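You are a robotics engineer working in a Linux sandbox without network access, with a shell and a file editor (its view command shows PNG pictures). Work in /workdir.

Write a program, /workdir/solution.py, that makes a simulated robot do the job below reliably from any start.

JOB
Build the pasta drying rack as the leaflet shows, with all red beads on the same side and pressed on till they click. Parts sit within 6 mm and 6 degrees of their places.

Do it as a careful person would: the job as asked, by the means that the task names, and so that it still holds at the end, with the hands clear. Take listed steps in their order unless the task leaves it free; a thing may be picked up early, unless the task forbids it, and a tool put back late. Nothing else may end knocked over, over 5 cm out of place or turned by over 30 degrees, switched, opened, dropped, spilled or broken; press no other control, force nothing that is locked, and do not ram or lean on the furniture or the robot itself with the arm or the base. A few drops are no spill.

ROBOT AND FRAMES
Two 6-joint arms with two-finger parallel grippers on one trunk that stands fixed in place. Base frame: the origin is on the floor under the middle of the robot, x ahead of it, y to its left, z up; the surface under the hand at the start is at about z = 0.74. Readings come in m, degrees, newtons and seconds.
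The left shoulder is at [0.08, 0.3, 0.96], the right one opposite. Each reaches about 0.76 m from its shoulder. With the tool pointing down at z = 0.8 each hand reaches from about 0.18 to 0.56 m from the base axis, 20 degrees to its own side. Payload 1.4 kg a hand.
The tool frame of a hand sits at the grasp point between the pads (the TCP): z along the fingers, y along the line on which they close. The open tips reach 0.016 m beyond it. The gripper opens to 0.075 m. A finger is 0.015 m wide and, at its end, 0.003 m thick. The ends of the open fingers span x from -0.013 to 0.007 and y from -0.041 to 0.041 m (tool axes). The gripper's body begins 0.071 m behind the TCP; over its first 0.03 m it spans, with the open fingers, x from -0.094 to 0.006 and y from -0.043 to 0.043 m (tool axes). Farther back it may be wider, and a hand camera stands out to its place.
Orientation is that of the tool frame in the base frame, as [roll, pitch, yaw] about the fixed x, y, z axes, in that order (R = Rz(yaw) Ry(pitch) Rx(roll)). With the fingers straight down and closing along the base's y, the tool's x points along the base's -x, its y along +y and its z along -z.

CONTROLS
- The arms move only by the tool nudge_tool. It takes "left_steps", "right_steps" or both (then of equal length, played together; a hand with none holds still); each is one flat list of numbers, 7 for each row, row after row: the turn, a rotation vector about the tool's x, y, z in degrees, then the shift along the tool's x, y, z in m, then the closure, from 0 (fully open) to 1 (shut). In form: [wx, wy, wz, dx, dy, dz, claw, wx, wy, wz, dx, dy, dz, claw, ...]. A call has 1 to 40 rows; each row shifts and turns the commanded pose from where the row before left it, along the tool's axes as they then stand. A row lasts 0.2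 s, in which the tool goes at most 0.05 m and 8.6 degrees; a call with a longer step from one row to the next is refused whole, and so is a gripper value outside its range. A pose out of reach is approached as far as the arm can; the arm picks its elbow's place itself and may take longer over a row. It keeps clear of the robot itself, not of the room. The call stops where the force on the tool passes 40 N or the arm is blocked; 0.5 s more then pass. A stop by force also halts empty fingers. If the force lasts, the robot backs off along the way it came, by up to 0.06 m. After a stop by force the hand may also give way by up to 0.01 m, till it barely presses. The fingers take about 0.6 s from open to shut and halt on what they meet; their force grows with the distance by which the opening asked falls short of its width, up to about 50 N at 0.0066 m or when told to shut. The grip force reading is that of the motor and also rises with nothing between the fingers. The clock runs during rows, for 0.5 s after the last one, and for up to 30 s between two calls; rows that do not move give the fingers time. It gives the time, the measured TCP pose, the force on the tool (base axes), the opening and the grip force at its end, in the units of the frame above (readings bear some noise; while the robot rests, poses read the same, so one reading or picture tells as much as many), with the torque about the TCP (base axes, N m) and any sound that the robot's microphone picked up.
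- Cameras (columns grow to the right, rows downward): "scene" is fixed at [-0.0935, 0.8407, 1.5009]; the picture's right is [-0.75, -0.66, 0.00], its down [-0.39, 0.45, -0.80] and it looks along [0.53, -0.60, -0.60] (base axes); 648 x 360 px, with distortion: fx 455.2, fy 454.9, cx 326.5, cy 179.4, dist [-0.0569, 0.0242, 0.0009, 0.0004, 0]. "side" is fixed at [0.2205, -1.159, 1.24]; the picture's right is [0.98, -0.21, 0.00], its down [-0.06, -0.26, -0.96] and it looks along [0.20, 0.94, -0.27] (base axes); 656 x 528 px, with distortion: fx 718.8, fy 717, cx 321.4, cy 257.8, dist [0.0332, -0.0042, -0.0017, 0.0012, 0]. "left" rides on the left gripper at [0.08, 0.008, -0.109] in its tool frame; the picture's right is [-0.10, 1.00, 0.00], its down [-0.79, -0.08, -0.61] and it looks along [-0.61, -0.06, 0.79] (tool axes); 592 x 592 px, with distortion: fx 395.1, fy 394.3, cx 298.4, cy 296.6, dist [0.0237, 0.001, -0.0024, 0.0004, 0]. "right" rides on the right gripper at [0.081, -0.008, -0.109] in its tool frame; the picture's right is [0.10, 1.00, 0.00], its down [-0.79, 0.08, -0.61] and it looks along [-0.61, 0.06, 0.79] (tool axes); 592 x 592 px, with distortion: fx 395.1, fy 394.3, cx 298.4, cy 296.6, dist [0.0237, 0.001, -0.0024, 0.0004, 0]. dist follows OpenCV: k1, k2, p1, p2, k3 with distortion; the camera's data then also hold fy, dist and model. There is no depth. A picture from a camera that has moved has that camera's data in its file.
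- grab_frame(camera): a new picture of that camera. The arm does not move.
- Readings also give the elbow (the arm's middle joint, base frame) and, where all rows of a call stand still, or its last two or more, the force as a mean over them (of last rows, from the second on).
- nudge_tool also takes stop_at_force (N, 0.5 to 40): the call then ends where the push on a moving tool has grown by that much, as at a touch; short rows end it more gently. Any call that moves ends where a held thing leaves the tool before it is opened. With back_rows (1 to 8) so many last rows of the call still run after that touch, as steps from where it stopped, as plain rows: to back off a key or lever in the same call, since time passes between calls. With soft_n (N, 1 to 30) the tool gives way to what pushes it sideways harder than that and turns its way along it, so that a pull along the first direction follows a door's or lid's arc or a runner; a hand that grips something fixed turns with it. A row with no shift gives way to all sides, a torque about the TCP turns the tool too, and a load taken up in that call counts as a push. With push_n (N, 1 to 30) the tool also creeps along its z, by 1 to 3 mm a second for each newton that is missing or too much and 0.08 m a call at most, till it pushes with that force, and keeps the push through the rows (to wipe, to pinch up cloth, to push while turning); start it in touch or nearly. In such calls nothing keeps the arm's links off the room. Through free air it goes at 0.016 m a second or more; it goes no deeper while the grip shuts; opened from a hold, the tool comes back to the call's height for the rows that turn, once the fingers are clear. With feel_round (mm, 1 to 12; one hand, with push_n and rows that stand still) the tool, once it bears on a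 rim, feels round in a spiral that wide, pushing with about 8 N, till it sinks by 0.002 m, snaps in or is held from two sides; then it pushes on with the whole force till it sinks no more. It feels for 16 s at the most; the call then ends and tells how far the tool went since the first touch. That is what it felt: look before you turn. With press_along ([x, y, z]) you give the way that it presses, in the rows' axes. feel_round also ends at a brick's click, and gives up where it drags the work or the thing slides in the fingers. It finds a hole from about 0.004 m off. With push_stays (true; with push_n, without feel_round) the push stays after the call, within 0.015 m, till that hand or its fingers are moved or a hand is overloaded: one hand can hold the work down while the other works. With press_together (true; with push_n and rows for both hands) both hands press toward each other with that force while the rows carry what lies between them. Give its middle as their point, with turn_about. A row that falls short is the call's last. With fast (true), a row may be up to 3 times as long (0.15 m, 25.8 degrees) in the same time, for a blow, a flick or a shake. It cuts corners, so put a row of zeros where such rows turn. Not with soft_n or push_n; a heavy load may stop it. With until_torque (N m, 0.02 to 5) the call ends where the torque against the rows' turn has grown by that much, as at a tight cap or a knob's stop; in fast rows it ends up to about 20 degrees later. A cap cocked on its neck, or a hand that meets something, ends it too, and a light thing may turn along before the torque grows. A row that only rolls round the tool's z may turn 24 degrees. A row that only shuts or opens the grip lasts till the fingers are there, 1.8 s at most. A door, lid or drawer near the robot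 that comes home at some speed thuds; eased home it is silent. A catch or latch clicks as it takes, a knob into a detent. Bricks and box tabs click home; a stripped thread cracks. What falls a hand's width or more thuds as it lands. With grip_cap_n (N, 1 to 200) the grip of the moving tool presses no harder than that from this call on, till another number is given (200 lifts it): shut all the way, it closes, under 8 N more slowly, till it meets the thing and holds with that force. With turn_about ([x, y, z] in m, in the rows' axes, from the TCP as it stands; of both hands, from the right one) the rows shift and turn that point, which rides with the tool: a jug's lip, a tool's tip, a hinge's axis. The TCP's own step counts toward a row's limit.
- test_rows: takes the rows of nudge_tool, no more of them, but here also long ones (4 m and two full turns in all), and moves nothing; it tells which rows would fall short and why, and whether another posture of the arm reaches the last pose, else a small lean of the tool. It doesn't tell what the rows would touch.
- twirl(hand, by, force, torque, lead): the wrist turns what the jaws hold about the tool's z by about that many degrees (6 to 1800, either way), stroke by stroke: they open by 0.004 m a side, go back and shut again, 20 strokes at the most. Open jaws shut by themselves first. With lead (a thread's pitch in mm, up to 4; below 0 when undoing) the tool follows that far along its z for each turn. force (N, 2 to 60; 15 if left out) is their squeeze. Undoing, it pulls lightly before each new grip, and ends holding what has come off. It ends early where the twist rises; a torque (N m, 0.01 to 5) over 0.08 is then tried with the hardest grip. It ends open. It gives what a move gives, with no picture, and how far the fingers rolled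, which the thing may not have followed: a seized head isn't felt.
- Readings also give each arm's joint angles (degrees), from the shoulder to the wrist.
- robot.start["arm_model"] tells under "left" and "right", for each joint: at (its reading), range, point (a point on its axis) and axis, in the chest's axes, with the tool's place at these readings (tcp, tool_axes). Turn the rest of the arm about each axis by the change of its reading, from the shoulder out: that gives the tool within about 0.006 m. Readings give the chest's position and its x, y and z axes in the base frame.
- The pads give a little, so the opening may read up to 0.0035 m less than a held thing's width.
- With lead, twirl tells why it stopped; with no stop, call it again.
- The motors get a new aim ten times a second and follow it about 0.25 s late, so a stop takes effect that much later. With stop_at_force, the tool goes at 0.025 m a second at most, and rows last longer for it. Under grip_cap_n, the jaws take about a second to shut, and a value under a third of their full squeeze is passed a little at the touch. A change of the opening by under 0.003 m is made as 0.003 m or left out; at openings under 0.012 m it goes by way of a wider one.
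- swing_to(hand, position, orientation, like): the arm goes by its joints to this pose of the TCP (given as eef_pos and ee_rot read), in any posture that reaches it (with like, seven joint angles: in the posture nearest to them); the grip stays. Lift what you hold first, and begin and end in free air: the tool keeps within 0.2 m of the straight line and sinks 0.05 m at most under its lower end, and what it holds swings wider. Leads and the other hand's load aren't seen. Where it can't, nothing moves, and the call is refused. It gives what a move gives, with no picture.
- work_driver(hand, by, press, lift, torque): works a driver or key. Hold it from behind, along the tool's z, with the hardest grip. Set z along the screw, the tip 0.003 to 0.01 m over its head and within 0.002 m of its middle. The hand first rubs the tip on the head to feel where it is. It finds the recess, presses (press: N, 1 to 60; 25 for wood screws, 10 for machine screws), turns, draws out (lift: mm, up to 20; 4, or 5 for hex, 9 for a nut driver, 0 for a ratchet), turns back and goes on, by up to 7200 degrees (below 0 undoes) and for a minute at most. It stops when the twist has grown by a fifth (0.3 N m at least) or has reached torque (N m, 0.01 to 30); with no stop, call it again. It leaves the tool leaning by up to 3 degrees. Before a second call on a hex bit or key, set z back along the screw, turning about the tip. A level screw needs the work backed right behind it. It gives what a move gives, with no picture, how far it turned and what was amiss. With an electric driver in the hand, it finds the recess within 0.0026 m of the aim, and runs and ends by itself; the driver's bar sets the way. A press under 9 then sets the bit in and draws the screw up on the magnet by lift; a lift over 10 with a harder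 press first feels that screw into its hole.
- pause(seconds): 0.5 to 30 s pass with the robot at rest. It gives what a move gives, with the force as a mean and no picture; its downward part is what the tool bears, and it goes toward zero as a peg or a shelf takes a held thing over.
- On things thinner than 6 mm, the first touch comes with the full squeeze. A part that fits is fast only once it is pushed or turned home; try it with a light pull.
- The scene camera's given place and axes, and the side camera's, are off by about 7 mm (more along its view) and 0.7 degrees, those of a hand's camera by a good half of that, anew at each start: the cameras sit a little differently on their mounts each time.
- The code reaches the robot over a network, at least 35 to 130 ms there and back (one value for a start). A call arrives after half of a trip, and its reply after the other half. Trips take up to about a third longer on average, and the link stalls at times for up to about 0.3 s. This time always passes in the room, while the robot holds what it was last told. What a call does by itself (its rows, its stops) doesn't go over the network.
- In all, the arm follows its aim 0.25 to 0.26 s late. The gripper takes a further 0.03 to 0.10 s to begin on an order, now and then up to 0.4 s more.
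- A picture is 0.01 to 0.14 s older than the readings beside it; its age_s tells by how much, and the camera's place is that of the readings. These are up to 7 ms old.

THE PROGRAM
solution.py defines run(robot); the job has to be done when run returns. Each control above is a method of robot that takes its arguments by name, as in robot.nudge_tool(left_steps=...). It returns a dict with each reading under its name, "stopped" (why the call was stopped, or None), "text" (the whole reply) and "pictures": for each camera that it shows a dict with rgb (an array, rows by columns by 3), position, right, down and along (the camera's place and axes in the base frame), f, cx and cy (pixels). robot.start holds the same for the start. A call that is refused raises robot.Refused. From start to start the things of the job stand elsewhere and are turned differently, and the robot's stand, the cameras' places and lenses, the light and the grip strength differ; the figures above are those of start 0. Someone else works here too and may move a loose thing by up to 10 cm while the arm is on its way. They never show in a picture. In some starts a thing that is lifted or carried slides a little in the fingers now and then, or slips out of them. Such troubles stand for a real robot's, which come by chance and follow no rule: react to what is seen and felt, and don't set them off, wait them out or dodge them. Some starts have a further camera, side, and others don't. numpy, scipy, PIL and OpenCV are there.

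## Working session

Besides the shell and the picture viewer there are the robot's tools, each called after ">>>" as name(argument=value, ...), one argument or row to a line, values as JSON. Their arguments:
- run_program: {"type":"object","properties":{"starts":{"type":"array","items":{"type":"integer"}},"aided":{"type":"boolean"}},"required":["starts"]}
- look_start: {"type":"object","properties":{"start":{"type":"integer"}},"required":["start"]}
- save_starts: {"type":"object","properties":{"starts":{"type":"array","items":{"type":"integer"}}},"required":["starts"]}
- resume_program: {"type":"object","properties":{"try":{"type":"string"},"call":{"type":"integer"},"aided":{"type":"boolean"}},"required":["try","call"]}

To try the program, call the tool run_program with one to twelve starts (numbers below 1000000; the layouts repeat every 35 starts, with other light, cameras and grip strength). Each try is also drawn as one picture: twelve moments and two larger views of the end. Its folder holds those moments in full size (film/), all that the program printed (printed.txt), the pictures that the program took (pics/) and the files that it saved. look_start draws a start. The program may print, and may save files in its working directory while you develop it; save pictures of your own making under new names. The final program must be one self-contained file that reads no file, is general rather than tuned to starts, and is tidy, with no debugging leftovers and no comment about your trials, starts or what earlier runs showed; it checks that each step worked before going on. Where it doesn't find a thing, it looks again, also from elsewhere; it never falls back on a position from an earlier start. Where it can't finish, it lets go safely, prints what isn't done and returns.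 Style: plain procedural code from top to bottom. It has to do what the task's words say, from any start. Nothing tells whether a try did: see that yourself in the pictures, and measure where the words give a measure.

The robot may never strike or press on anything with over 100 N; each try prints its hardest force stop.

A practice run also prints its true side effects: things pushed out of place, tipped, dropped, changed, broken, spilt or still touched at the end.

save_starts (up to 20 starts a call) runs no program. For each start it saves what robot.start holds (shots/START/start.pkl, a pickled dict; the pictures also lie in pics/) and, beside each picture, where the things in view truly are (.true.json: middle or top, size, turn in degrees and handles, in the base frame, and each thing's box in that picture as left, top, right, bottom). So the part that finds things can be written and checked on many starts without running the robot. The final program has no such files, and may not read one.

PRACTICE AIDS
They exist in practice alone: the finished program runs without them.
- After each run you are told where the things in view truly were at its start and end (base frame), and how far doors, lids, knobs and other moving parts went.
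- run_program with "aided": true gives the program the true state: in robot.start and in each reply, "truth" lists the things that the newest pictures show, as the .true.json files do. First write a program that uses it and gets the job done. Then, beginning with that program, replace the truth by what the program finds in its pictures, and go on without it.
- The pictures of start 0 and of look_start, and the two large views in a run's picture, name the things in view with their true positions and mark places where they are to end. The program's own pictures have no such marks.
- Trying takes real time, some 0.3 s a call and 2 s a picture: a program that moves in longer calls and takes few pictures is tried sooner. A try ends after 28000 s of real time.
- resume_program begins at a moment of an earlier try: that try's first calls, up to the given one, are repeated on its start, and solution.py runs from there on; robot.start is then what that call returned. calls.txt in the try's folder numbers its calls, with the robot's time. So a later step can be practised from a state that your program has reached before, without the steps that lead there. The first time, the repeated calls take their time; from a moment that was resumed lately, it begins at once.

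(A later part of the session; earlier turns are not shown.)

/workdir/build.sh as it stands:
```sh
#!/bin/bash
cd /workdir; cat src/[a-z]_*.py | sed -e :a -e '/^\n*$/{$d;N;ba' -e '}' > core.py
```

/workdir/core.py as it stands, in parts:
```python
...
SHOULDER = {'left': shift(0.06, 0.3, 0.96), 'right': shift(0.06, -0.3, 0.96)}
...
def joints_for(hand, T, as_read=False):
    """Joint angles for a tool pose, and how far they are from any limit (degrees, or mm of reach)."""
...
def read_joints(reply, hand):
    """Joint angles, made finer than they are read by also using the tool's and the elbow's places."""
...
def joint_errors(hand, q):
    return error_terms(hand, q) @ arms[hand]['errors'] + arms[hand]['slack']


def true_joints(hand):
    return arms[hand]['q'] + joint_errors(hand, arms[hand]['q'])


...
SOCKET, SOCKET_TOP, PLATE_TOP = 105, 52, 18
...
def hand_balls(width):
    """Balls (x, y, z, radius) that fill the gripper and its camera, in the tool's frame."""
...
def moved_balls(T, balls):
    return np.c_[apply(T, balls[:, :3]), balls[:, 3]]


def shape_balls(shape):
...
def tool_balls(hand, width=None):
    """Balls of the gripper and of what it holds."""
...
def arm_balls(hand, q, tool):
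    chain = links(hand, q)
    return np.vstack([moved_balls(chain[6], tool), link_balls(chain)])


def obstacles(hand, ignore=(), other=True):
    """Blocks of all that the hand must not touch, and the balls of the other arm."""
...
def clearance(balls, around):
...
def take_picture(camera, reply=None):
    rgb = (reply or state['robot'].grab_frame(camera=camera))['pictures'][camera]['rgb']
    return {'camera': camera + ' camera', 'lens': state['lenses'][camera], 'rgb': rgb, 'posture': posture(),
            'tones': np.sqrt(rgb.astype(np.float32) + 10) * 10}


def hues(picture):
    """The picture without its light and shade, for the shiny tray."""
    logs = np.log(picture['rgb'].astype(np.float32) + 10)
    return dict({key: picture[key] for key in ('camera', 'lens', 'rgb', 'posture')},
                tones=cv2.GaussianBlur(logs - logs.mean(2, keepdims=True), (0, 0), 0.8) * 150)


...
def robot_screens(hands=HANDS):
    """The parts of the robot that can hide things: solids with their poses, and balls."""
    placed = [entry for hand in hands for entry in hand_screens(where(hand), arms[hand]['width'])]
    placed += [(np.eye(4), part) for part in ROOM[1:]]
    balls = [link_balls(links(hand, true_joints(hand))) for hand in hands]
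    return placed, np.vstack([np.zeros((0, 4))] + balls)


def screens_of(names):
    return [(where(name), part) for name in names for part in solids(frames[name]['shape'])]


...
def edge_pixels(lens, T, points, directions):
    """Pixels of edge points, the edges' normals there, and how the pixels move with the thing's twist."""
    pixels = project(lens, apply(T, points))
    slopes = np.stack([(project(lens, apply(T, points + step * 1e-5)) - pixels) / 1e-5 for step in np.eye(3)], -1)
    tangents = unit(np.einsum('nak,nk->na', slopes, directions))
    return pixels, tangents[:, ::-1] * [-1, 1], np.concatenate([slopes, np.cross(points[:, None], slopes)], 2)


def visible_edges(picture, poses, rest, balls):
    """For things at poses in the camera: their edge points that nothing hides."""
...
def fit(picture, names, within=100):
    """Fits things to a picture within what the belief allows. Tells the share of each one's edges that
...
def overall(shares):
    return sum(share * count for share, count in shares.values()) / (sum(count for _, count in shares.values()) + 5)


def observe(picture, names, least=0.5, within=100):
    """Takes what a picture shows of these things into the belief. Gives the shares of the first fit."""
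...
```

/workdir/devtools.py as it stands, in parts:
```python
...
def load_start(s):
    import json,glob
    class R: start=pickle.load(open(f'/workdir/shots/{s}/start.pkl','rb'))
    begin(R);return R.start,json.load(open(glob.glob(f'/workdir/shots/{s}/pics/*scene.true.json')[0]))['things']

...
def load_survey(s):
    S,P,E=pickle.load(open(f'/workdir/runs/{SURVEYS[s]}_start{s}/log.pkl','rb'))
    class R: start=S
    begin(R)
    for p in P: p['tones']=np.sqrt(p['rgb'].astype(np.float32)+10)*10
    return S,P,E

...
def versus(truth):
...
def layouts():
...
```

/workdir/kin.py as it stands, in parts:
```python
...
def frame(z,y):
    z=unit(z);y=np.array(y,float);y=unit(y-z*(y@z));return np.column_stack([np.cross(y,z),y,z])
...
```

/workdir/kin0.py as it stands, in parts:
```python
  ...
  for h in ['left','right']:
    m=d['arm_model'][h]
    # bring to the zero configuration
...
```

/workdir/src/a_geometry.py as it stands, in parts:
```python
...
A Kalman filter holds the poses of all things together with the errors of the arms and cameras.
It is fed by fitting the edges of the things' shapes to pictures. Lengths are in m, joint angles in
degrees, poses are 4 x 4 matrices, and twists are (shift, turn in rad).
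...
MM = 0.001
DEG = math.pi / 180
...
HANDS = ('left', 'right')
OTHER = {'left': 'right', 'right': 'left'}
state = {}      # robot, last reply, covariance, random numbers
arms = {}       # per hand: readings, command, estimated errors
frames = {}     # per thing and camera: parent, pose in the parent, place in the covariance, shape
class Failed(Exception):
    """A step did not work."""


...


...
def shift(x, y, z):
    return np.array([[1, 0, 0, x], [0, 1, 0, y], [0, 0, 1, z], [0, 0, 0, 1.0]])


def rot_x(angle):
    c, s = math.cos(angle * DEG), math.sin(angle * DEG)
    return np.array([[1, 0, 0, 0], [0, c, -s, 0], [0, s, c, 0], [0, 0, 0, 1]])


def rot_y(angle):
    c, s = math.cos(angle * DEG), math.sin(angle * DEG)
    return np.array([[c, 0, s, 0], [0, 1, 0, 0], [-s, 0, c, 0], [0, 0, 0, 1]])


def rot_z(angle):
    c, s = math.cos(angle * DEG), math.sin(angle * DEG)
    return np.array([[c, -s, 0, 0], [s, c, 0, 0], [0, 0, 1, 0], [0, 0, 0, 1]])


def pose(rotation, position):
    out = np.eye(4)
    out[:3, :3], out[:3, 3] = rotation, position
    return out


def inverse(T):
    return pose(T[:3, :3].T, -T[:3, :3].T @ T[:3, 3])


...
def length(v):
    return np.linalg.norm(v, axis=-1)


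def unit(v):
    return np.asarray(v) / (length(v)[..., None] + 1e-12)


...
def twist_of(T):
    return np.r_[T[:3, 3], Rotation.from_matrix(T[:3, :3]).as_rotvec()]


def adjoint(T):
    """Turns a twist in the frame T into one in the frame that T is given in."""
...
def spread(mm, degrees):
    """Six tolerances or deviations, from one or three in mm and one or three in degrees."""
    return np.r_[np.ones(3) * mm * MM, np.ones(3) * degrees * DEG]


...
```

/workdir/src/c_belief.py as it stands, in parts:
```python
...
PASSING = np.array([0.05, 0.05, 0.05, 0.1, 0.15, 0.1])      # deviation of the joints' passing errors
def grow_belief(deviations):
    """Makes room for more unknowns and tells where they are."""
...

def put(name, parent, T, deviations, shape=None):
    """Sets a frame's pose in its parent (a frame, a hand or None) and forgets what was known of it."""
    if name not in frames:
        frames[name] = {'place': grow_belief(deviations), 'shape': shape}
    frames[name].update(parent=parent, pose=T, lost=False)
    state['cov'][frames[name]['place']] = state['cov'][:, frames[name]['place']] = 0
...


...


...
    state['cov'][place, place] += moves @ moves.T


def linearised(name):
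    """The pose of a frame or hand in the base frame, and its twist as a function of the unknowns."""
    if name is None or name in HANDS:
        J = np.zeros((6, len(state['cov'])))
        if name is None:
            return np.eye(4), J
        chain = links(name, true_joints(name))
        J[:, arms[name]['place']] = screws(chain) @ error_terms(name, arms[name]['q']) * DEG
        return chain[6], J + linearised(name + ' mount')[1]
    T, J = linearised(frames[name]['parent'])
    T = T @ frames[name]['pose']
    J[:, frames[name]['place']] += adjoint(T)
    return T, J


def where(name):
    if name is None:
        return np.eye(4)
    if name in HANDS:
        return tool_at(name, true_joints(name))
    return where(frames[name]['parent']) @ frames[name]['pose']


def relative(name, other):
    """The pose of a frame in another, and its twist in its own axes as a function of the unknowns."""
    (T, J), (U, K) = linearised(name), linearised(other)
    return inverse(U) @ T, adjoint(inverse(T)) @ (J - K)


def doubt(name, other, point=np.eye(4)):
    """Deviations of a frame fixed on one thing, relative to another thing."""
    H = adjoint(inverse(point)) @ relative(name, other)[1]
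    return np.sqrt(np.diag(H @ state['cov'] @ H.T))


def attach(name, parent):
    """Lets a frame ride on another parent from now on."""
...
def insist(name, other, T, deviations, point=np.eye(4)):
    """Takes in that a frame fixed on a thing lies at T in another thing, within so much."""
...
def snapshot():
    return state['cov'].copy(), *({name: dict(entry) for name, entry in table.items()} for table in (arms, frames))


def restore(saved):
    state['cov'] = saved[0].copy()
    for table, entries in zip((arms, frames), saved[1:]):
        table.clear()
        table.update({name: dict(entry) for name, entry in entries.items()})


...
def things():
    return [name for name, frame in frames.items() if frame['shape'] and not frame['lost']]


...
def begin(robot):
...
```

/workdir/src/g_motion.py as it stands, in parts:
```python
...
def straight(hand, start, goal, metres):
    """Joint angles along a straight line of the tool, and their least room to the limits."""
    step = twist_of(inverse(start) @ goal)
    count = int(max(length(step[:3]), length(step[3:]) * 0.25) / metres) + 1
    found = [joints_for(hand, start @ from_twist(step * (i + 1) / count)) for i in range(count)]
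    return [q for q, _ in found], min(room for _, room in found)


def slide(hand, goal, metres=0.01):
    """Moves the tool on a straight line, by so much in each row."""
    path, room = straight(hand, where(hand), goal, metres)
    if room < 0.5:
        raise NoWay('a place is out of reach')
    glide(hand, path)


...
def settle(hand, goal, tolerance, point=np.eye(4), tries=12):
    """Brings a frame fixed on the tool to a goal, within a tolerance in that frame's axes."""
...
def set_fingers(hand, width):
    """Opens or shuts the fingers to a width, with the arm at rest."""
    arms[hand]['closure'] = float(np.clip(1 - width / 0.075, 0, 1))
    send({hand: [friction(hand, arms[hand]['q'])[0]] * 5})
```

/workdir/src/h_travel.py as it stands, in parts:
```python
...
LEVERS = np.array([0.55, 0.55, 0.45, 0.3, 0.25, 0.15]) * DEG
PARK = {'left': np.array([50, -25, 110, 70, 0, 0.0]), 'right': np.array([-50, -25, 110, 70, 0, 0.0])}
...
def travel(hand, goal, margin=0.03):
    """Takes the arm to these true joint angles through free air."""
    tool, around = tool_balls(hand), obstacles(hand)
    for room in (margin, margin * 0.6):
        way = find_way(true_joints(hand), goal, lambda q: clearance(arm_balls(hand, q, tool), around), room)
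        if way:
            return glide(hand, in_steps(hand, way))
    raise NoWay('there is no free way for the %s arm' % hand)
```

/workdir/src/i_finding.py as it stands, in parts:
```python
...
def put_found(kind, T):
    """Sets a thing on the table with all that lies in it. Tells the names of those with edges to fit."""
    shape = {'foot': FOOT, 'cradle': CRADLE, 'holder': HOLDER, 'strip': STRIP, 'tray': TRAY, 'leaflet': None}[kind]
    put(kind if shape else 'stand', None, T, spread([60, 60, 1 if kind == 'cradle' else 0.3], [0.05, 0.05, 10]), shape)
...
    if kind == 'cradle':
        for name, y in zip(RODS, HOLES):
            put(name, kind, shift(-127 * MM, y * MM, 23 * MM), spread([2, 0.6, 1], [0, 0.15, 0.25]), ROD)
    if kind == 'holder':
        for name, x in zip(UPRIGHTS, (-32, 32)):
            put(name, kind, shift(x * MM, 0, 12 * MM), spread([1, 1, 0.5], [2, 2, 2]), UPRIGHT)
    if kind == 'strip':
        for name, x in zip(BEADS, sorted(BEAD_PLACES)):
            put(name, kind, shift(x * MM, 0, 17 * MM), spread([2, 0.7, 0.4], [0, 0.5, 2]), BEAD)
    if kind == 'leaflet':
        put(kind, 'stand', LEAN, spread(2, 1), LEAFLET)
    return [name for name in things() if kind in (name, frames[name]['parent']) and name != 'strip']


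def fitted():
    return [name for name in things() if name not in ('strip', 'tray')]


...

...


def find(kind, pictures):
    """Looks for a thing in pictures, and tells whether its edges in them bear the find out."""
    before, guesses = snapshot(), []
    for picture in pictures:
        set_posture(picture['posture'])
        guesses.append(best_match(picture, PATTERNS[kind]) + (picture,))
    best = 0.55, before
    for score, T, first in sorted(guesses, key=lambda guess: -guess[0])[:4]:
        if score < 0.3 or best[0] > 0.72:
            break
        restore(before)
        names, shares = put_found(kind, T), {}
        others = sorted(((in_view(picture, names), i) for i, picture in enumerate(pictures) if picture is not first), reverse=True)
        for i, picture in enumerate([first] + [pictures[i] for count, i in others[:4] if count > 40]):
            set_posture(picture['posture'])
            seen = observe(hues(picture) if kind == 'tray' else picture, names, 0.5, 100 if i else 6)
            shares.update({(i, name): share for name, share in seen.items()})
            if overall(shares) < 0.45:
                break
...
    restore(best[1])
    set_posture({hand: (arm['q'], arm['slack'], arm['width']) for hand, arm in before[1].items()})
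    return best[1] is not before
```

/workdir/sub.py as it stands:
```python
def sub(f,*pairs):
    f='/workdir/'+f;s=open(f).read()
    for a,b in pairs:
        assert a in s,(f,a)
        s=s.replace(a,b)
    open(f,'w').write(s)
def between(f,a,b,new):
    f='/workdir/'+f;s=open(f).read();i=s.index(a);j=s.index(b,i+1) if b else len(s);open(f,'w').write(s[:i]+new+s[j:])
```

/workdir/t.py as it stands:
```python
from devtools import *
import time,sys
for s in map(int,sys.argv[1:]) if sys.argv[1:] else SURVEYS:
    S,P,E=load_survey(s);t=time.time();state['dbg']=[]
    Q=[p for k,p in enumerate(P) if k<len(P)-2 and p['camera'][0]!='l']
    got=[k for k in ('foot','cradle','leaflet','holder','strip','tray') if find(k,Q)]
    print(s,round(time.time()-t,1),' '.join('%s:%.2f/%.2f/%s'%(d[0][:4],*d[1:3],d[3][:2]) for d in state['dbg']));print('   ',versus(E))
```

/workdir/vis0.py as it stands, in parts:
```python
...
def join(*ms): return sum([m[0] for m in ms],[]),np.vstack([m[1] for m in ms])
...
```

```bash
cd /workdir && python - <<'E'
from sub import *
between('src/c_belief.py','def put(name','def linearised','''def put(name, parent, T, deviations, shape=None):
    """Sets a frame's pose in its parent (a frame, a hand or None) and forgets what was known of it."""
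    if name not in frames:
        frames[name] = {'place': grow_belief(deviations), 'shape': shape}
    frames[name].update(parent=parent, pose=T, lost=False)
    state['cov'][frames[name]['place']] = state['cov'][:, frames[name]['place']] = 0
    set_play(name, deviations)
    loosen(name, 1)


def set_play(name, deviations, about=np.eye(4)):
    """Tells how a frame may move in its parent, in the axes of a frame given in its own."""
    frames[name]['play'] = adjoint(about) * deviations


def loosen(name, times):
    """Allows for a frame having moved by so many times its play."""
    place, moves = frames[name]['place'], frames[name]['play'] * times
    state['cov'][place, place] += moves @ moves.T


''')
sub('src/i_finding.py',("""10]), shape)
""","""10]), shape)
    set_play(kind if shape else 'stand', spread([3, 3, 0], [0, 0, 1.5]))
"""),("spread([1, 1, 0.5], [0.7, 0.7, 2])","spread([1, 1, 0.5], [2, 2, 2])"),
("""        state.setdefault('dbg', []).append((kind, round(score, 2), round(overall(shares), 2), first['camera'][:5]))
        if overall(shares) > best[0]:
            best = overall(shares), snapshot()
""","""        merit = overall(shares) * min(1, score / 0.5) ** 0.3
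        if merit > best[0] and stands_free(kind):
            best = merit, snapshot()
"""),
("def find(kind, pictures):",'''def stands_free(name):
    """Whether a thing keeps out of the other things."""
    own = [other for other in things() if name in (other, frames[other]['parent'])]
    balls = moved_balls(where(name), shape_balls(frames[name]['shape'][:1]))
    return clearance(balls, obstacles('left', own, False)) > -0.008


def find(kind, pictures):'''))
E
cat > src/j_looking.py <<'E'
# ---------------------------------------------------------------- looking

KINDS = ('foot', 'cradle', 'leaflet', 'holder', 'strip', 'tray')
LOOKOUTS = {'right': [[7, -22, 103, 79, 17, 23], [-24, -5, 102, 43, 39, -85], [8, 1, 90, 69, 39, -96],
                      [-10, -25, 108, 72, 33, 5], [11, -1, 98, 69, 49, 67], [-15, -5, 100, 70, 15, -60]],
            'left': [[21, -25, 110, 77, -32, 31], [-24, -24, 103, 70, 8, -57], [-12, -18, 103, 73, 14, -55],
                     [22, -14, 102, 70, -13, 63], [29, -4, 111, 68, -57, -95], [24, -4, 90, 73, 2, 60]]}


def follow(picture, names, watched):
    """Takes in a picture. A watched thing that fits badly is sought farther off. Tells who was seen."""
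    for name in watched:
        loosen(name, 0.05)
    before = snapshot()
    best = observe(picture, names), snapshot()
    unsure = [name for name in watched if best[0].get(name, (1, 0))[0] < 0.7]
    for times in (1, 4) if unsure else ():
        restore(before)
        for name in unsure:
            loosen(name, times)
        shares = observe(picture, names)
        old, new = (overall({name: found[name] for name in unsure if name in found}) for found in (best[0], shares))
        if new > max(old + 0.1, 0.5):
            best = shares, snapshot()
    restore(best[1])
    return [name for name, (share, count) in best[0].items() if share >= 0.5 and count >= 15]


def look(camera, watched=()):
    picture = take_picture(camera)
    seen = follow(picture, fitted(), [name for name in watched if name != 'tray'])
    return seen + follow(hues(picture), ['tray'], ['tray']) if 'tray' in watched else seen


def leave_start(hand):
    """Takes a hand out from among the things, the way that leaves it the most room."""
    start, around, balls = where(hand), obstacles(hand, other=False), hand_balls(0.075)

    def merit(goal):
        path, room = straight(hand, start, goal, 0.01)
        return np.mean([min(0.04, clearance(arm_balls(hand, q, balls), around)) for q in path]) - (room < 3)

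    ways = unit(state['random'].normal(size=(150, 3)) + [-0.7, 0, 0.3])
    slide(hand, max((shift(*way * 0.07) @ start for way in sorted(ways, key=lambda way: way[0])), key=merit))


def survey():
    """Finds all things from postures high above the table, and with them the errors of arms and cameras."""
    pictures = [take_picture(camera, state['robot'].start) for camera in state['lenses'] if camera not in HANDS]
    for hand, wanted in (('right', KINDS[:4]), ('left', KINDS), ('right', KINDS)):
        if hand == 'left':
            leave_start(hand)
        elif wanted == KINDS and all(kind in frames for kind in KINDS):
            break
        arms[hand]['closure'] = 1.0
        for count, q in enumerate(LOOKOUTS[hand], 1):
            travel(hand, np.array(q, float), 0.04)
            pictures.append(take_picture(hand))
            if hand == 'left':
                observe(pictures[-1], fitted())
            for kind in KINDS if count >= 3 else ():
                if kind not in frames:
                    find(kind, pictures)
            if count >= 3 and all(kind in frames for kind in wanted):
                break
        travel(hand, PARK[hand], 0.04)
    missing = [kind for kind in KINDS if kind not in frames]
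    if missing:
        raise Failed('not found: ' + ', '.join(missing))


def doubt_after_view(hand, q, names, H):
    """The variances of H times the unknowns that would be left after a look from these joint angles."""
    now, lens = arms[hand]['q'], state['lenses'][hand]
    arms[hand]['q'] = q - joint_errors(hand, q)
    picture, (robot, balls) = {'camera': hand + ' camera', 'lens': lens}, robot_screens()
    links_to = {name: relative(name, hand + ' camera') for name in names}
    edges = visible_edges(picture, {name: T for name, (T, _) in links_to.items()},
                          robot + screens_of(name for name in things() if name not in names), balls)
    arms[hand]['q'] = now
    rows = [np.zeros((1, len(state['cov'])))]
    for name, (points, directions) in edges.items():
        _, normals, slopes = edge_pixels(lens, links_to[name][0], points, directions)
        slopes = np.einsum('na,nam->nm', normals, slopes) / (0.6 * max(1, len(points) / 20) ** 0.5)
        rows.append(np.linalg.qr(slopes, 'r') @ links_to[name][1])
    rows = np.vstack(rows)
    cov = state['cov'].copy()
    passing = np.arange(6, 12) + arms[hand]['place'].start
    cov[passing] = cov[:, passing] = 0
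    cov[passing, passing] = PASSING ** 2
    shared = H @ cov @ rows.T
    return np.diag(H @ cov @ H.T - shared @ np.linalg.solve(rows @ cov @ rows.T + np.eye(len(rows)), shared.T))


def take_view(hand, name, other, point, tolerance, keep_clear=()):
    """Takes a hand's camera to where it tells best how a frame on one thing lies to another thing.
    The other arm must stay free to go through the joint angles in keep_clear."""
    random, second = state['random'], OTHER[hand]
    target, around, tool = (where(name) @ point)[:3, 3], obstacles(hand), tool_balls(hand)
    around['arm'] = np.vstack([around['arm']] + [arm_balls(second, q, tool_balls(second))[::-2] for q in keep_clear])
    saved = snapshot()
    for moved in filter(None, (name, other)):
        loosen(moved, 1)
    H = adjoint(inverse(point)) @ relative(name, other)[1] / tolerance[:, None]
    views, now = [], true_joints(hand)
    for _ in range(3000):
        way = unit(random.normal(size=3) + unit(target - SHOULDER[hand][:3, 3]) + [0, 0, -0.5])
        side = unit(np.cross(way, random.normal(size=3)))
        eye = pose(np.c_[np.cross(side, way), side, way], target - way * random.uniform(0.15, 0.35))
        q, room = joints_for(hand, eye @ rot_y(17) @ rot_x(random.uniform(-15, 15)) @ shift(-0.08, 0, 0.109))
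        if room > 5 and clearance(arm_balls(hand, q, tool), around) > 0.035:
            views.append(q)
            if len(views) == 50:
                break
    views += [now] * int(clearance(arm_balls(hand, now, tool), around) > 0.025)
    costs = [doubt_after_view(hand, q, list(filter(None, (name, other))), H).sum() * (1 + length((q - now) * LEVERS))
             for q in views]
    restore(saved)
    for index in np.argsort(costs)[:3]:
        try:
            return None if views[index] is now else travel(hand, views[index])
        except NoWay:
            pass
    raise Failed('the %s camera has no view of the %s' % (hand, name))


E
python - <<'E'
import sys;sys.path.insert(0,'/workdir')
from sub import *
sub('src/a_geometry.py',('''    """A step did not work."""
''','''    """A step did not work."""


class NoWay(Failed):
    """An arm cannot get to a place; nothing has moved."""
'''))
sub('src/h_travel.py',("raise Failed('there is no free way","raise NoWay('there is no free way"))
sub('src/g_motion.py',("raise Failed('a place is out","raise NoWay('a place is out"))
E
cat > dev.py <<'E'
"""Development harness: logs, checkpoints."""
import os,sys,time,pickle,traceback,shutil
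os.environ['OMP_NUM_THREADS']='1'
from devtools import *
cv2.setNumThreads(1)
class Wrap:
    def __init__(s,robot,n): s.r=robot;s.n=n;s.start=robot.start;s.Refused=robot.Refused;s.truth=robot.start.get('truth');s.rows=[]
    def __getattr__(s,k):
        f=getattr(s.r,k)
        def call(**a):
            s.n+=1;r=f(**a)
            if r.get('truth'): s.truth=r['truth']
            s.rows.append((s.n,k,{x:y for x,y in r.items() if x not in('pictures','truth','arm_model')},{h:arms[h]['command'].copy() for h in HANDS}))
            t=[l for l in r['text'].split('\n') if not l.startswith(('time','left_','right_','chest','left joints','right joints')) and l.strip() and k!='grab_frame']
            if t: log('   >>',' | '.join(t)[:300])
            return r
        return call
OUT=None
def log(*a):
    if OUT: print(state['robot'].n if 'robot' in state else '',*a,file=OUT,flush=True)
    else: print(*a)
core.log=log
def belief():
    return snapshot(),{k:v for k,v in state.items() if k not in('robot','reply','cov','heard')}
def checkpoint(tag=''):
    n=state['robot'].n;pickle.dump(belief(),open('ck_%d.pkl'%n,'wb'));log('CK',tag,'t=%.0f'%state['reply']['time'],'cpu=%.0f'%time.process_time())
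core.checkpoint=checkpoint
def load_belief(f):
    b,st=pickle.load(open(f,'rb'));state.update(st);restore(b)
_take=core.take_picture;_follow=core.follow
def take(camera,reply=None):
    p=_take(camera,reply)
    if OUT:
        os.makedirs('looks',exist_ok=True);n=state['robot'].n
        pickle.dump((belief(),camera,cv2.imencode('.png',p['rgb'])[1],state['robot'].truth),open('looks/%d.pkl'%n,'wb'))
    return p
core.take_picture=take
def follow_(picture,names,watched):
    b={n:frames[n]['pose'] for n in watched};c0=where(picture['camera']);B={n:inverse(c0)@where(n) for n in watched}
    seen=_follow(picture,names,watched)
    if watched:
        sh=fit(picture,[n for n in watched if n in names],1)[0]
        log('  look',picture['camera'][:5],' '.join('%s:%.2f/%d d%.1f/%.1f'%(n.replace(' ',''),*sh.get(n,(0,0)),length((inverse(b[n])@frames[n]['pose'])[:3,3])/MM,length(twist_of(inverse(b[n])@frames[n]['pose'])[3:])/DEG) for n in watched))
    return seen
core.follow=follow_
def load_look(run,n):
    (b,st),camera,png,truth=pickle.load(open('/workdir/runs/%s/looks/%d.pkl'%(run,n),'rb'));state.update(st);restore(b)
    p=_take(camera,{'pictures':{camera:{'rgb':cv2.imdecode(png,1)}}});p['truth']=truth;return p
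def harness(robot,job,resume=None):
    global OUT
    OUT=open('out.txt','w');n=int(resume.split('_')[-1][:-4]) if resume else 0
    w=Wrap(robot,n)
    if resume: load_belief('/workdir/runs/'+resume);state.update(robot=w,reply=robot.start)
    else: begin(w)
    try: job()
    except Exception: log(traceback.format_exc())
    checkpoint('end');pickle.dump(w.rows,open('rows.pkl','wb'))
def truth_now(camera='scene'):
    return state['robot'].grab_frame(camera=camera).get('truth')
E
cat > solution.py <<'E'
import sys
sys.path.insert(0,'/workdir')
from dev import *
def job():
    core.survey();checkpoint('survey');log(versus(truth_now()))
def run(robot): harness(robot,job)
E
./build.sh; OMP_NUM_THREADS=1 python t.py 0 15 2>&1 | tail
```

```text
0 10.3 
    foot(2,1,0) tray(3,-3,0) upri(3,-1,-0) rod(-1,1,0) bead(1,1,-0)
15 9.3 
    foot(-2,1,-0) tray(-3,-1,-0) upri(-1,1,-1) rod(-3,1,-0) bead(-2,2,0)
```

```bash
cd /workdir && cat > src/k_handling.py <<'E'
# ---------------------------------------------------------------- taking and leaving things

BACK = shift(0, 0, -0.06)


def ease(hand, poses, width, around):
    """How well an arm can take these tool poses: 1 stands for 10 degrees from limits and 8 mm from things."""
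    found = [joints_for(hand, T) for T in poses]
    marks = [room / 10 for _, room in found]
    if min(marks) > 0:
        balls = hand_balls(width)
        marks += [clearance(arm_balls(hand, q, balls), around) / 0.008 for q, _ in found]
    return -math.log(np.exp(-3 * np.array(marks).clip(-50, 3)).mean()) / 3 if min(marks) > 0.3 else min(marks)


def approach(hand, name, grip, opening, tolerance):
    """Brings the open fingers round a thing; grip is the tool's pose in the thing's frame."""
    arms[hand]['closure'] = 1 - opening / 0.075
    travel(hand, joints_for(hand, where(name) @ grip @ BACK)[0])
    look(hand, [name])
    slide(hand, where(name) @ grip @ shift(0, 0, -0.028))
    look(hand, [name])
    settle(hand, where(name) @ grip @ shift(0, 0, -0.028), tolerance * 2)
    slide(hand, where(name) @ grip, 0.006)
    settle(hand, where(name) @ grip, tolerance)
    look(hand, [name])
    settle(hand, where(name) @ grip, tolerance)


def clasp(hand, name, grip, width, flat):
    """Shuts the fingers on a thing, which then rides on the hand."""
    before = inverse(where(name)) @ where(hand)
    set_fingers(hand, 0)
    log('  width', arms[hand]['width'], twist_of(inverse(grip) @ before) / spread(1, 1), twist_of(inverse(grip) @ inverse(where(name)) @ where(hand)) / spread(1, 1))
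    if not width - 0.005 < arms[hand]['width'] < width + 0.003:
        raise Failed('the fingers missed the ' + name)
    set_play(name, spread([0.7, 1, 0.7], [1.5, 1, 1.5]), grip)
    loosen(name, 1)
    attach(name, hand)
    insist(name, hand, np.eye(4), spread([50, 0.2, 50], [0.2 if flat else 50, 50, 0.2 if flat else 50]), grip)
    set_play(name, spread([2, 0.3, 2], [0.7, 3, 0.7]), grip)


def let_go(hand, name, parent, opening):
    attach(name, parent)
    set_fingers(hand, opening)


E
cat > src/l_uprights.py <<'E'
# ---------------------------------------------------------------- the uprights

def socket(side):
    return shift(side * SOCKET * MM, 0, PLATE_TOP * MM)


def plan_upright(name, side):
    """The hand, the grip on the crossbar and the way round in the socket that suit best."""
    plans = []
    for hand in HANDS:
        around = obstacles(hand, other=False)
        for turn, back, pitch, flip in itertools.product((90, -90), (0.02, 0.04, 0.06), range(10, 71, 10), (0, 180)):
            grip = shift(0, 0, 0.217) @ rot_z(turn) @ shift(-back, 0, 0) @ rot_y(180 - pitch)
            ends = where(name), where('foot') @ socket(side) @ rot_z(flip)
            poses = [T @ move for T in ends for move in (grip, grip @ BACK, shift(0, 0, 0.06) @ grip)]
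            plans.append((ease(hand, poses, 0.04, around) - back * 5, hand, grip, flip))
    return max(plans, key=lambda plan: plan[0])


def fit_upright(name, side):
    merit, hand, grip, flip = plan_upright(name, side)
    log('plan', merit, hand, twist_of(grip), flip)
    eye, seat = OTHER[hand], socket(side) @ rot_z(flip)
    approach(hand, name, grip, 0.04, spread([2, 0.8, 2], [1, 3, 1]))
    clasp(hand, name, grip, 0.016, True)
    slide(hand, where(name) @ shift(0, 0, 0.05) @ inverse(frames[name]['pose']))
    look(hand, [name])
    checkpoint('lifted')

    def tool_for(height):
        return where('foot') @ seat @ shift(0, 0, height * MM) @ inverse(frames[name]['pose'])

    travel(hand, joints_for(hand, tool_for(60))[0])
    take_view(eye, name, 'foot', np.eye(4), spread([1, 1, 3], 2), [joints_for(hand, tool_for(0) @ BACK)[0]])
    look(eye, [name, 'foot'])
    look(hand, [name])
    slide(hand, tool_for(45), 0.005)
    checkpoint('above')
    for height in (42, 37, 32, 26):
        ok = settle(hand, where('foot') @ seat @ shift(0, 0, height * MM), spread([0.6, 0.6, 1.5], 1), frames[name]['pose'])
        look(eye, [name, 'foot'])
        log(height, ok, twist_of(inverse(where('foot') @ seat) @ where(name)) / spread(1, 1), doubt(name, 'foot') / spread(1, 1))
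    for height in (12, 0, -6):
        slide(hand, tool_for(height), 0.004)
        look(eye, [name, 'foot'])
        log(height, twist_of(inverse(where('foot') @ seat) @ where(name)) / spread(1, 1), state['reply'][hand + '_ft_force'])
    let_go(hand, name, 'foot', 0.04)
    set_play(name, spread(0.5, [1, 1, 1.5]))
    loosen(name, 1)
    slide(hand, where(hand) @ BACK)
    look(eye, [name, 'foot'])
    look(hand, [name, 'foot'])
    log('end', twist_of(inverse(where('foot') @ seat) @ where(name)) / spread(1, 1))


E
./build.sh; cat > t3.py <<'E'
from devtools import *
import time
for s in layouts():
    t=time.time();o=[]
    for n,side in (('upright 0',1),('upright 1',-1)):
        m,h,g,f=plan_upright(n,side);o.append('%.1f %s %d %d'%(m,h[0],g[1,3]*1000,math.degrees(math.acos(-g[2,2]))))
    print(s,o,end=' | ')
print(time.time()-t)
E
OMP_NUM_THREADS=1 python t3.py
```

```text
0 ['2.2 l -20 40', '-0.5 l -20 50'] | 1 ['2.1 l -20 50', '1.6 l -60 70'] | 2 ['2.1 l -20 50', '2.2 l -20 40'] | 3 ['2.0 l -20 60', '2.2 l -20 40'] | 4 ['2.2 l -20 40', '2.2 l -20 40'] | 5 ['-0.9 l -60 70', '2.2 l -20 40'] | 6 ['2.1 l -20 50', '2.2 l -20 40'] | 7 ['2.0 l -20 50', '-11.8 l -20 70'] | 8 ['-4.1 l -60 70', '2.0 l -20 60'] | 10 ['2.1 l -20 50', '2.2 l -20 29'] | 11 ['2.2 l -20 40', '2.2 l -20 40'] | 12 ['1.7 l -60 60', '2.2 l -20 40'] | 13 ['-0.4 l -40 70', '-14.8 l -20 70'] | 14 ['1.3 l -60 70', '2.1 l -20 50'] | 15 ['-0.7 l -60 70', '2.2 l -20 40'] | 16 ['-12.7 r -40 70', '-6.7 r -40 70'] | 17 ['-1.9 l -60 70', '2.2 l -20 40'] | 19 ['1.6 l -20 60', '-11.5 r -60 70'] | 20 ['2.2 l -20 40', '2.0 l -20 60'] | 21 ['2.0 l -20 60', '2.2 l -20 40'] | 22 ['2.0 l -20 60', '2.2 l -20 40'] | 23 ['-11.9 r -60 70', '1.7 l -20 50'] | 24 ['2.1 l -20 50', '2.1 l -20 50'] | 25 ['2.0 l -20 60', '2.2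 l -20 40'] | 26 ['2.1 l -20 50', '2.2 l -20 40'] | 27 ['0.2 l -20 40', '-11.8 r -60 70'] | 28 ['2.2 l -20 40', '1.6 l -60 70'] | 29 ['2.1 l -20 50', '2.1 l -20 40'] | 30 ['-7.4 r -20 70', '-1.4 r -20 70'] | 31 ['1.6 l -60 70', '2.0 l -40 50'] | 32 ['2.2 l -20 40', '1.9 l -40 60'] | 33 ['2.1 l -20 50', '2.2 l -20 40'] | 44 ['2.2 l -20 40', '2.2 l -20 29'] | 53 ['2.1 l -20 40', '2.2 l -20 40'] | 0.24248862266540527
```

```bash
cd /workdir && cat > solution.py <<'E'
import sys
sys.path.insert(0,'/workdir')
from dev import *
def job():
    core.survey();checkpoint('survey');log(versus(truth_now()))
    core.fit_upright('upright 0',1);checkpoint('u0');log(versus(truth_now()))
    travel('right',PARK['right'])
    core.fit_upright('upright 1',-1);checkpoint('u1');log(versus(truth_now()))
def run(robot): harness(robot,job)
E
```

```text
(no output)
```

>>> run_program(
  starts=[26],
  aided=true,
)

```text
start 26: the program ran to its end; ended at 309 s after 181 calls; force stops 0; side effects: none; picture: runs/018_start26/film.png
truly, at the start (base frame, m): pasta rack foot middle [0.535, 0.07, 0.766], turned -99.0 degrees; flour tray middle [0.455, 0.516, 0.749], turned 112.0 degrees; rack upright middle [0.558, 0.335, 0.867], turned -99.0 degrees; rack upright middle [0.548, 0.272, 0.867], turned -99.0 degrees; drying rod middle [0.528, -0.192, 0.763], turned -71.0 degrees; drying rod middle [0.542, -0.23, 0.763], turned -71.0 degrees; drying rod middle [0.555, -0.268, 0.763], turned -71.0 degrees; drying rod middle [0.568, -0.306, 0.763], turned -71.0 degrees; drying rod middle [0.581, -0.343, 0.763], turned -71.0 degrees; drying rod middle [0.594, -0.381, 0.763], turned -71.0 degrees; end bead middle [0.354, 0.197, 0.757], turned -179.0 degrees;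 end bead middle [0.355, 0.143, 0.757], turned -179.0 degrees; end bead middle [0.357, 0.089, 0.757], turned -179.0 degrees; end bead middle [0.358, 0.035, 0.757], turned -179.0 degrees; end bead middle [0.359, -0.019, 0.757], turned -179.0 degrees; end bead middle [0.362, -0.073, 0.757], turned 2.0 degrees
truly, at the end (base frame, m): pasta rack foot middle [0.535, 0.07, 0.766], turned -99.0 degrees; flour tray middle [0.455, 0.516, 0.749], turned 112.0 degrees; rack upright middle [0.519, -0.034, 0.873], turned -99.0 degrees; rack upright middle [0.551, 0.174, 0.873], turned -99.0 degrees; drying rod middle [0.528, -0.192, 0.763], turned -71.0 degrees; drying rod middle [0.542, -0.23, 0.763], turned -71.0 degrees; drying rod middle [0.555, -0.268, 0.763], turned -71.0 degrees; drying rod middle [0.568, -0.306, 0.763], turned -71.0 degrees; drying rod middle [0.581, -0.343, 0.763], turned -71.0 degrees; drying rod middle [0.594, -0.381, 0.763], turned -71.0 degrees; end bead middle [0.354, 0.197, 0.757], turned -179.0 degrees; end bead middle [0.355, 0.143, 0.757], turned -179.0 degrees; end bead middle [0.357, 0.089, 0.757], turned -179.0 degrees; end bead middle [0.358, 0.035, 0.757], turned -179.0 degrees; end bead middle [0.359, -0.019, 0.757], turned -179.0 degrees; end bead middle [0.362, -0.073, 0.757], turned 2.0 degrees
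```

```bash
cd /workdir && cut -c1-170 runs/018_start26/out.txt
```

```text
15 CK survey t=52 cpu=9
16 foot(-0,-3,0) tray(1,-4,-0) upri(1,-4,-0) rod(-3,-3,1) bead(2,-3,-0)
16 plan 2.1389749113464855 left [-0.   -0.02  0.22 -1.7   1.7   0.79] 0
18   look left  upright0:0.77/309 d0.1/0.1
20   look left  upright0:0.79/364 d0.0/0.0
25   look left  upright0:0.67/440 d0.0/0.0
26   width 0.0158 [ 0.62 -0.36  0.22  0.31  0.25 -0.09] [ 0.49 -0.32  0.23  0.31  0.25 -0.09]
28   look left  upright0:0.78/354 d0.8/0.3
28 CK lifted t=73 cpu=11
32   look right upright0:0.77/377 d0.2/0.0 foot:0.73/291 d0.5/0.0
33   look left  upright0:0.80/352 d1.3/0.3
34 CK above t=96 cpu=15
47   look right upright0:0.89/359 d0.1/0.0 foot:0.71/270 d0.1/0.0
47 42 False [-4.41 -6.62 38.23 -1.19  0.56  0.3 ] [0.5  0.59 0.36 0.14 0.12 0.16]
60   look right upright0:0.86/354 d0.6/0.2 foot:0.75/272 d0.1/0.0
60 37 False [-4.12 -6.08 33.76 -1.49  0.73  0.31] [0.49 0.56 0.35 0.14 0.11 0.16]
73   look right upright0:0.86/352 d3.6/1.1 foot:0.78/271 d0.1/0.0
73 32 False [-0.98 -4.07 33.67 -1.79  0.24  0.49] [0.6  0.68 0.36 0.17 0.16 0.35]
86   look right upright0:0.87/350 d9.1/2.4 foot:0.76/270 d0.1/0.0
86 26 False [-0.72 -3.57 33.75 -1.56  0.31  0.22] [0.6  0.7  0.36 0.16 0.16 0.36]
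88   look right upright0:0.85/355 d16.0/4.2 foot:0.76/270 d0.1/0.0
88 12 [-0.65 -3.45 33.75 -1.66 -0.42  0.33] [2.0, -2.4, 5.9]
90   look right upright0:0.84/341 d27.3/7.3 foot:0.74/270 d0.2/0.0
90 0 [-0.47 -3.39 33.43 -2.89 -0.59  1.1 ] [0.0, 1.6, 7.5]
92   look right upright0:0.80/337 d13.0/3.5 foot:0.74/276 d0.0/0.0
92 -6 [ 0.2  -0.16  5.   -1.47 -0.8   0.7 ] [0.6, -0.4, 2.5]
95   look right upright0:0.83/411 d4.8/1.7 foot:0.74/277 d0.0/0.0
96   look left  upright0:0.74/294 d0.3/0.1 foot:0.00/0 d0.4/0.0
96 end [ 0.54 -0.5   0.21 -0.2  -0.06  0.1 ]
96 CK u0 t=173 cpu=20
97 foot(-0,-1,0) tray(-0,-3,-0) upri(-1,-1,0) rod(-2,-2,0) bead(1,-2,-0)
98 plan 2.182087461028278 left [-0.   -0.02  0.22 -1.82  1.82  0.66] 0
100   look left  upright1:0.76/313 d3.6/0.5
102   look left  upright1:0.73/352 d2.3/0.3
108   look left  upright1:0.84/403 d1.0/0.1
110   width 0.0158 [ 0.23  0.04 -0.51  0.23  0.04 -0.3 ] [ 0.22  0.01 -0.54  0.23  0.04 -0.31]
112   look left  upright1:0.82/281 d0.9/0.3
112 CK lifted t=207 cpu=23
116   look right upright1:0.79/227 d0.1/0.0 foot:0.96/228 d0.5/0.0
117   look left  upright1:0.89/280 d0.1/0.0
118 CK above t=231 cpu=28
131   look right upright1:0.83/230 d0.1/0.0 foot:0.92/225 d0.1/0.0
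131 42 False [-0.6  -5.08 40.96 -1.04  0.24 -0.5 ] [0.46 0.7  0.36 0.15 0.11 0.16]
144   look right upright1:0.87/235 d0.0/0.0 foot:0.86/224 d0.1/0.0
144 37 False [-0.58 -6.58 34.69 -1.31  0.22 -0.44] [0.43 0.66 0.32 0.15 0.11 0.17]
157   look right upright1:0.86/222 d5.9/1.4 foot:0.86/229 d0.1/0.0
157 32 False [-0.84 -5.18 34.41 -2.    0.28  0.04] [0.58 0.86 0.43 0.29 0.22 0.4 ]
170   look right upright1:0.92/216 d13.9/3.7 foot:0.83/232 d0.1/0.0
170 26 False [-0.78 -4.53 34.15 -2.39 -0.07  0.86] [0.65 0.97 0.49 0.35 0.25 0.42]
172   look right upright1:0.92/212 d22.4/5.9 foot:0.86/231 d0.1/0.0
172 12 [-0.41 -4.79 34.03 -2.55 -0.04 -0.1 ] [2.9, -0.8, 6.4]
174   look right upright1:0.88/201 d36.0/9.8 foot:0.83/232 d0.1/0.0
174 0 [-0.54 -4.59 33.75 -4.45 -0.42  0.26] [2.4, 0.6, 6.3]
176   look right upright1:0.81/226 d0.2/0.2 foot:0.86/235 d0.1/0.0
176 -6 [-1.14  2.42  1.89  0.68  0.09  0.19] [1.2, 0.1, 4.2]
179   look right upright1:0.75/226 d0.5/0.4 foot:0.87/236 d0.0/0.0
180   look left  upright1:0.78/285 d0.8/0.2 foot:0.00/0 d0.3/0.1
180 end [-0.59  1.71  1.13  0.48  0.25  0.07]
180 CK u1 t=308 cpu=33
181 foot(-0,-1,0) tray(-0,-2,-0) upri(1,-1,1) rod(-2,-2,0) bead(1,-1,-0)
181 CK end t=308 cpu=33
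```

View /workdir/runs/018_start26/film.png

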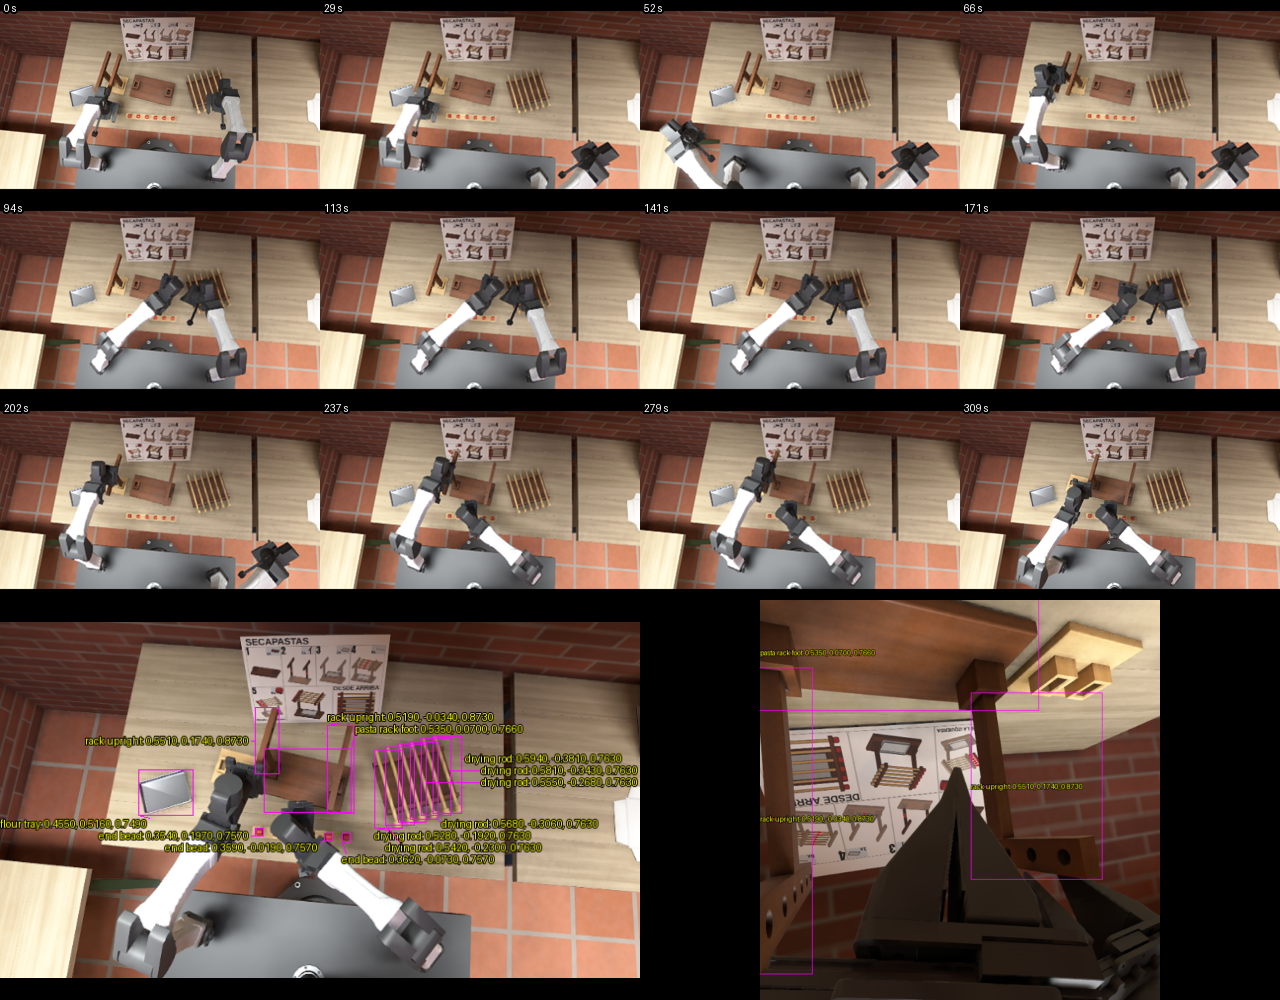

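```bash
cd /workdir && cat > t2.py <<'E'
from devtools import *
import sys
R=pickle.load(open(f'/workdir/runs/{sys.argv[1]}/rows.pkl','rb'));h=sys.argv[2];a,b=int(sys.argv[3]),int(sys.argv[4])
load_start(0);last=None
for n,k,r,c in R:
    q=read_joints(r,h)
    if a<=n<=b and k!='grab_frame': print(n,'q',q.round(1),'dq',(q-last),'cmd-q',joints_for(h,c[h],True)[0]-q)
    last=q
E
python t2.py 018_start26 left 26 44;python t2.py 018_start26 left 113 124
```

```text
Traceback (most recent call last):
  File "/workdir/t2.py", line 6, in <module>
    q=read_joints(r,h)
  File "/workdir/core.py", line 169, in read_joints
    a, side = reply[hand + '_joint angles'], 1 if hand == 'right' else -1
              ~~~~~^^^^^^^^^^^^^^^^^^^^^^^^
KeyError: 'left_joint angles'
Traceback (most recent call last):
  File "/workdir/t2.py", line 6, in <module>
    q=read_joints(r,h)
  File "/workdir/core.py", line 169, in read_joints
    a, side = reply[hand + '_joint angles'], 1 if hand == 'right' else -1
              ~~~~~^^^^^^^^^^^^^^^^^^^^^^^^
KeyError: 'left_joint angles'
```

```bash
cd /workdir && sed -i "s/^    q=read_joints(r,h)/    if k=='grab_frame': continue\n    q=read_joints(r,h)/" t2.py; python t2.py 018_start26 left 26 41;python t2.py 018_start26 left 113 124
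```

```text
26 q [  9.   12.  104.9  11.9 -15.3   8.2] dq [-0.01  0.02 -0.04  0.02  0.07  0.03] cmd-q [ 0.   -0.14 -0.09 -0.01 -0.07 -0.03]
27 q [  9.1  11.2  95.9  24.1 -15.3   8.2] dq [ 0.04 -0.81 -9.01 12.19  0.02 -0.  ] cmd-q [ 0.06 -1.91 -1.85 -0.01 -0.17  0.13]
29 q [-41.1  29.4  65.5  36.4  21.2 -26.2] dq [-50.19  18.16 -30.4   12.36  36.48 -34.45] cmd-q [-0.39  1.21 -2.27  0.49  1.75 -1.25]
30 q [-42.7  30.4  64.7  39.2  23.3 -27.1] dq [-1.56  0.98 -0.81  2.78  2.11 -0.85] cmd-q [-0.42  0.92  0.18 -0.08  1.21  0.44]
31 q [-42.8  30.5  64.8  39.3  23.3 -27.1] dq [-0.11  0.14  0.04  0.08  0.04  0.  ] cmd-q [-0.31  0.77  0.14 -0.15  1.17  0.43]
34 q [-42.9  29.9  68.6  35.6  23.7 -27.5] dq [-0.12 -0.59  3.84 -3.72  0.36 -0.45] cmd-q [-0.46 -1.86  0.26 -1.71  0.8  -0.89]
35 q [-42.8  29.9  68.9  35.1  23.6 -28.3] dq [ 0.13 -0.03  0.25 -0.47 -0.05 -0.78] cmd-q [-0.13 -0.1  -0.35 -1.64  0.05 -0.71]
36 q [-42.8  29.9  68.5  35.4  23.6 -28.4] dq [ 0.    0.   -0.4   0.28  0.01 -0.08] cmd-q [-0.01 -0.12 -1.68 -0.28 -0.    0.08]
37 q [-42.7  30.   68.   35.5  23.6 -28.3] dq [ 0.04  0.09 -0.48  0.08 -0.09  0.1 ] cmd-q [-0.05 -0.21  0.37 -0.09  0.09 -0.1 ]
38 q [-42.7  30.   68.   35.5  23.6 -28.3] dq [ 0.07 -0.    0.01  0.02  0.06 -0.01] cmd-q [-0.07 -0.12 -0.11 -0.04 -0.06  0.02]
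39 q [-42.7  30.   68.   35.6  23.6 -28.2] dq [-0.03 -0.    0.01  0.09 -0.02  0.12] cmd-q [ 0.04 -0.1  -0.16 -0.07  0.01 -0.11]
40 q [-42.7  30.   68.   35.8  23.6 -28.2] dq [-0.   -0.01  0.03  0.26  0.01 -0.01] cmd-q [ 0.01 -0.12 -0.14 -1.95 -0.02  0.01]
41 q [-42.7  30.   68.   35.9  23.5 -28. ] dq [-0.03  0.    0.01  0.01 -0.14  0.17] cmd-q [ 0.03 -0.12 -0.14 -1.96  0.13 -0.17]
113 q [-15.   19.3  76.2  43.7   2.   -8.6] dq [-13.91   4.57  -9.58   4.91   8.49 -10.32] cmd-q [ 0.35  0.98 -2.17  0.37 -0.5   0.5 ]
114 q [-14.9  19.4  75.9  43.7   1.9  -8.6] dq [ 0.09  0.06 -0.24 -0.03 -0.05  0.05] cmd-q [ 0.26  0.91 -1.93  0.4  -0.45  0.45]
115 q [-14.8  19.4  75.8  43.8   1.9  -8.6] dq [ 0.02  0.03 -0.12  0.07  0.    0.01] cmd-q [ 0.25  0.88 -1.81  0.33 -0.45  0.44]
118 q [-14.9  19.4  79.3  40.5   2.1  -8.7] dq [-0.03 -0.07  3.52 -3.23  0.19 -0.15] cmd-q [ 0.08 -2.02  0.63 -1.99  0.83 -0.66]
119 q [-14.9  19.4  79.6  39.8   2.   -8.5] dq [ 0.   -0.01  0.25 -0.73 -0.1   0.21] cmd-q [ 0.   -0.11 -0.36 -1.51  0.1  -0.21]
120 q [-14.9  19.4  79.3  39.9   2.   -8.2] dq [-0.06 -0.   -0.3   0.12  0.    0.33] cmd-q [ 0.06 -0.11 -1.78 -0.1  -0.01 -0.33]
121 q [-14.9  19.4  78.6  40.2   2.   -8.3] dq [-0.02  0.02 -0.67  0.26 -0.03 -0.07] cmd-q [ 0.02 -0.14 -1.2  -0.27  0.03  0.07]
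122 q [-15.   19.4  78.7  40.3   2.   -8.4] dq [-0.02 -0.01  0.06  0.14  0.01 -0.14] cmd-q [ 0.02 -0.12 -0.16 -0.15 -0.02  0.14]
123 q [-15.   19.4  78.6  40.4   2.   -8.4] dq [-0.01  0.01 -0.02  0.09  0.04 -0.01] cmd-q [ 0.01 -0.12 -0.11 -0.08 -0.04  0.01]
124 q [-15.   19.4  78.6  40.5   2.1  -8.4] dq [ 0.02  0.01 -0.06  0.09  0.    0.01] cmd-q [-0.02 -0.14 -0.05 -0.09  0.01 -0.01]
```

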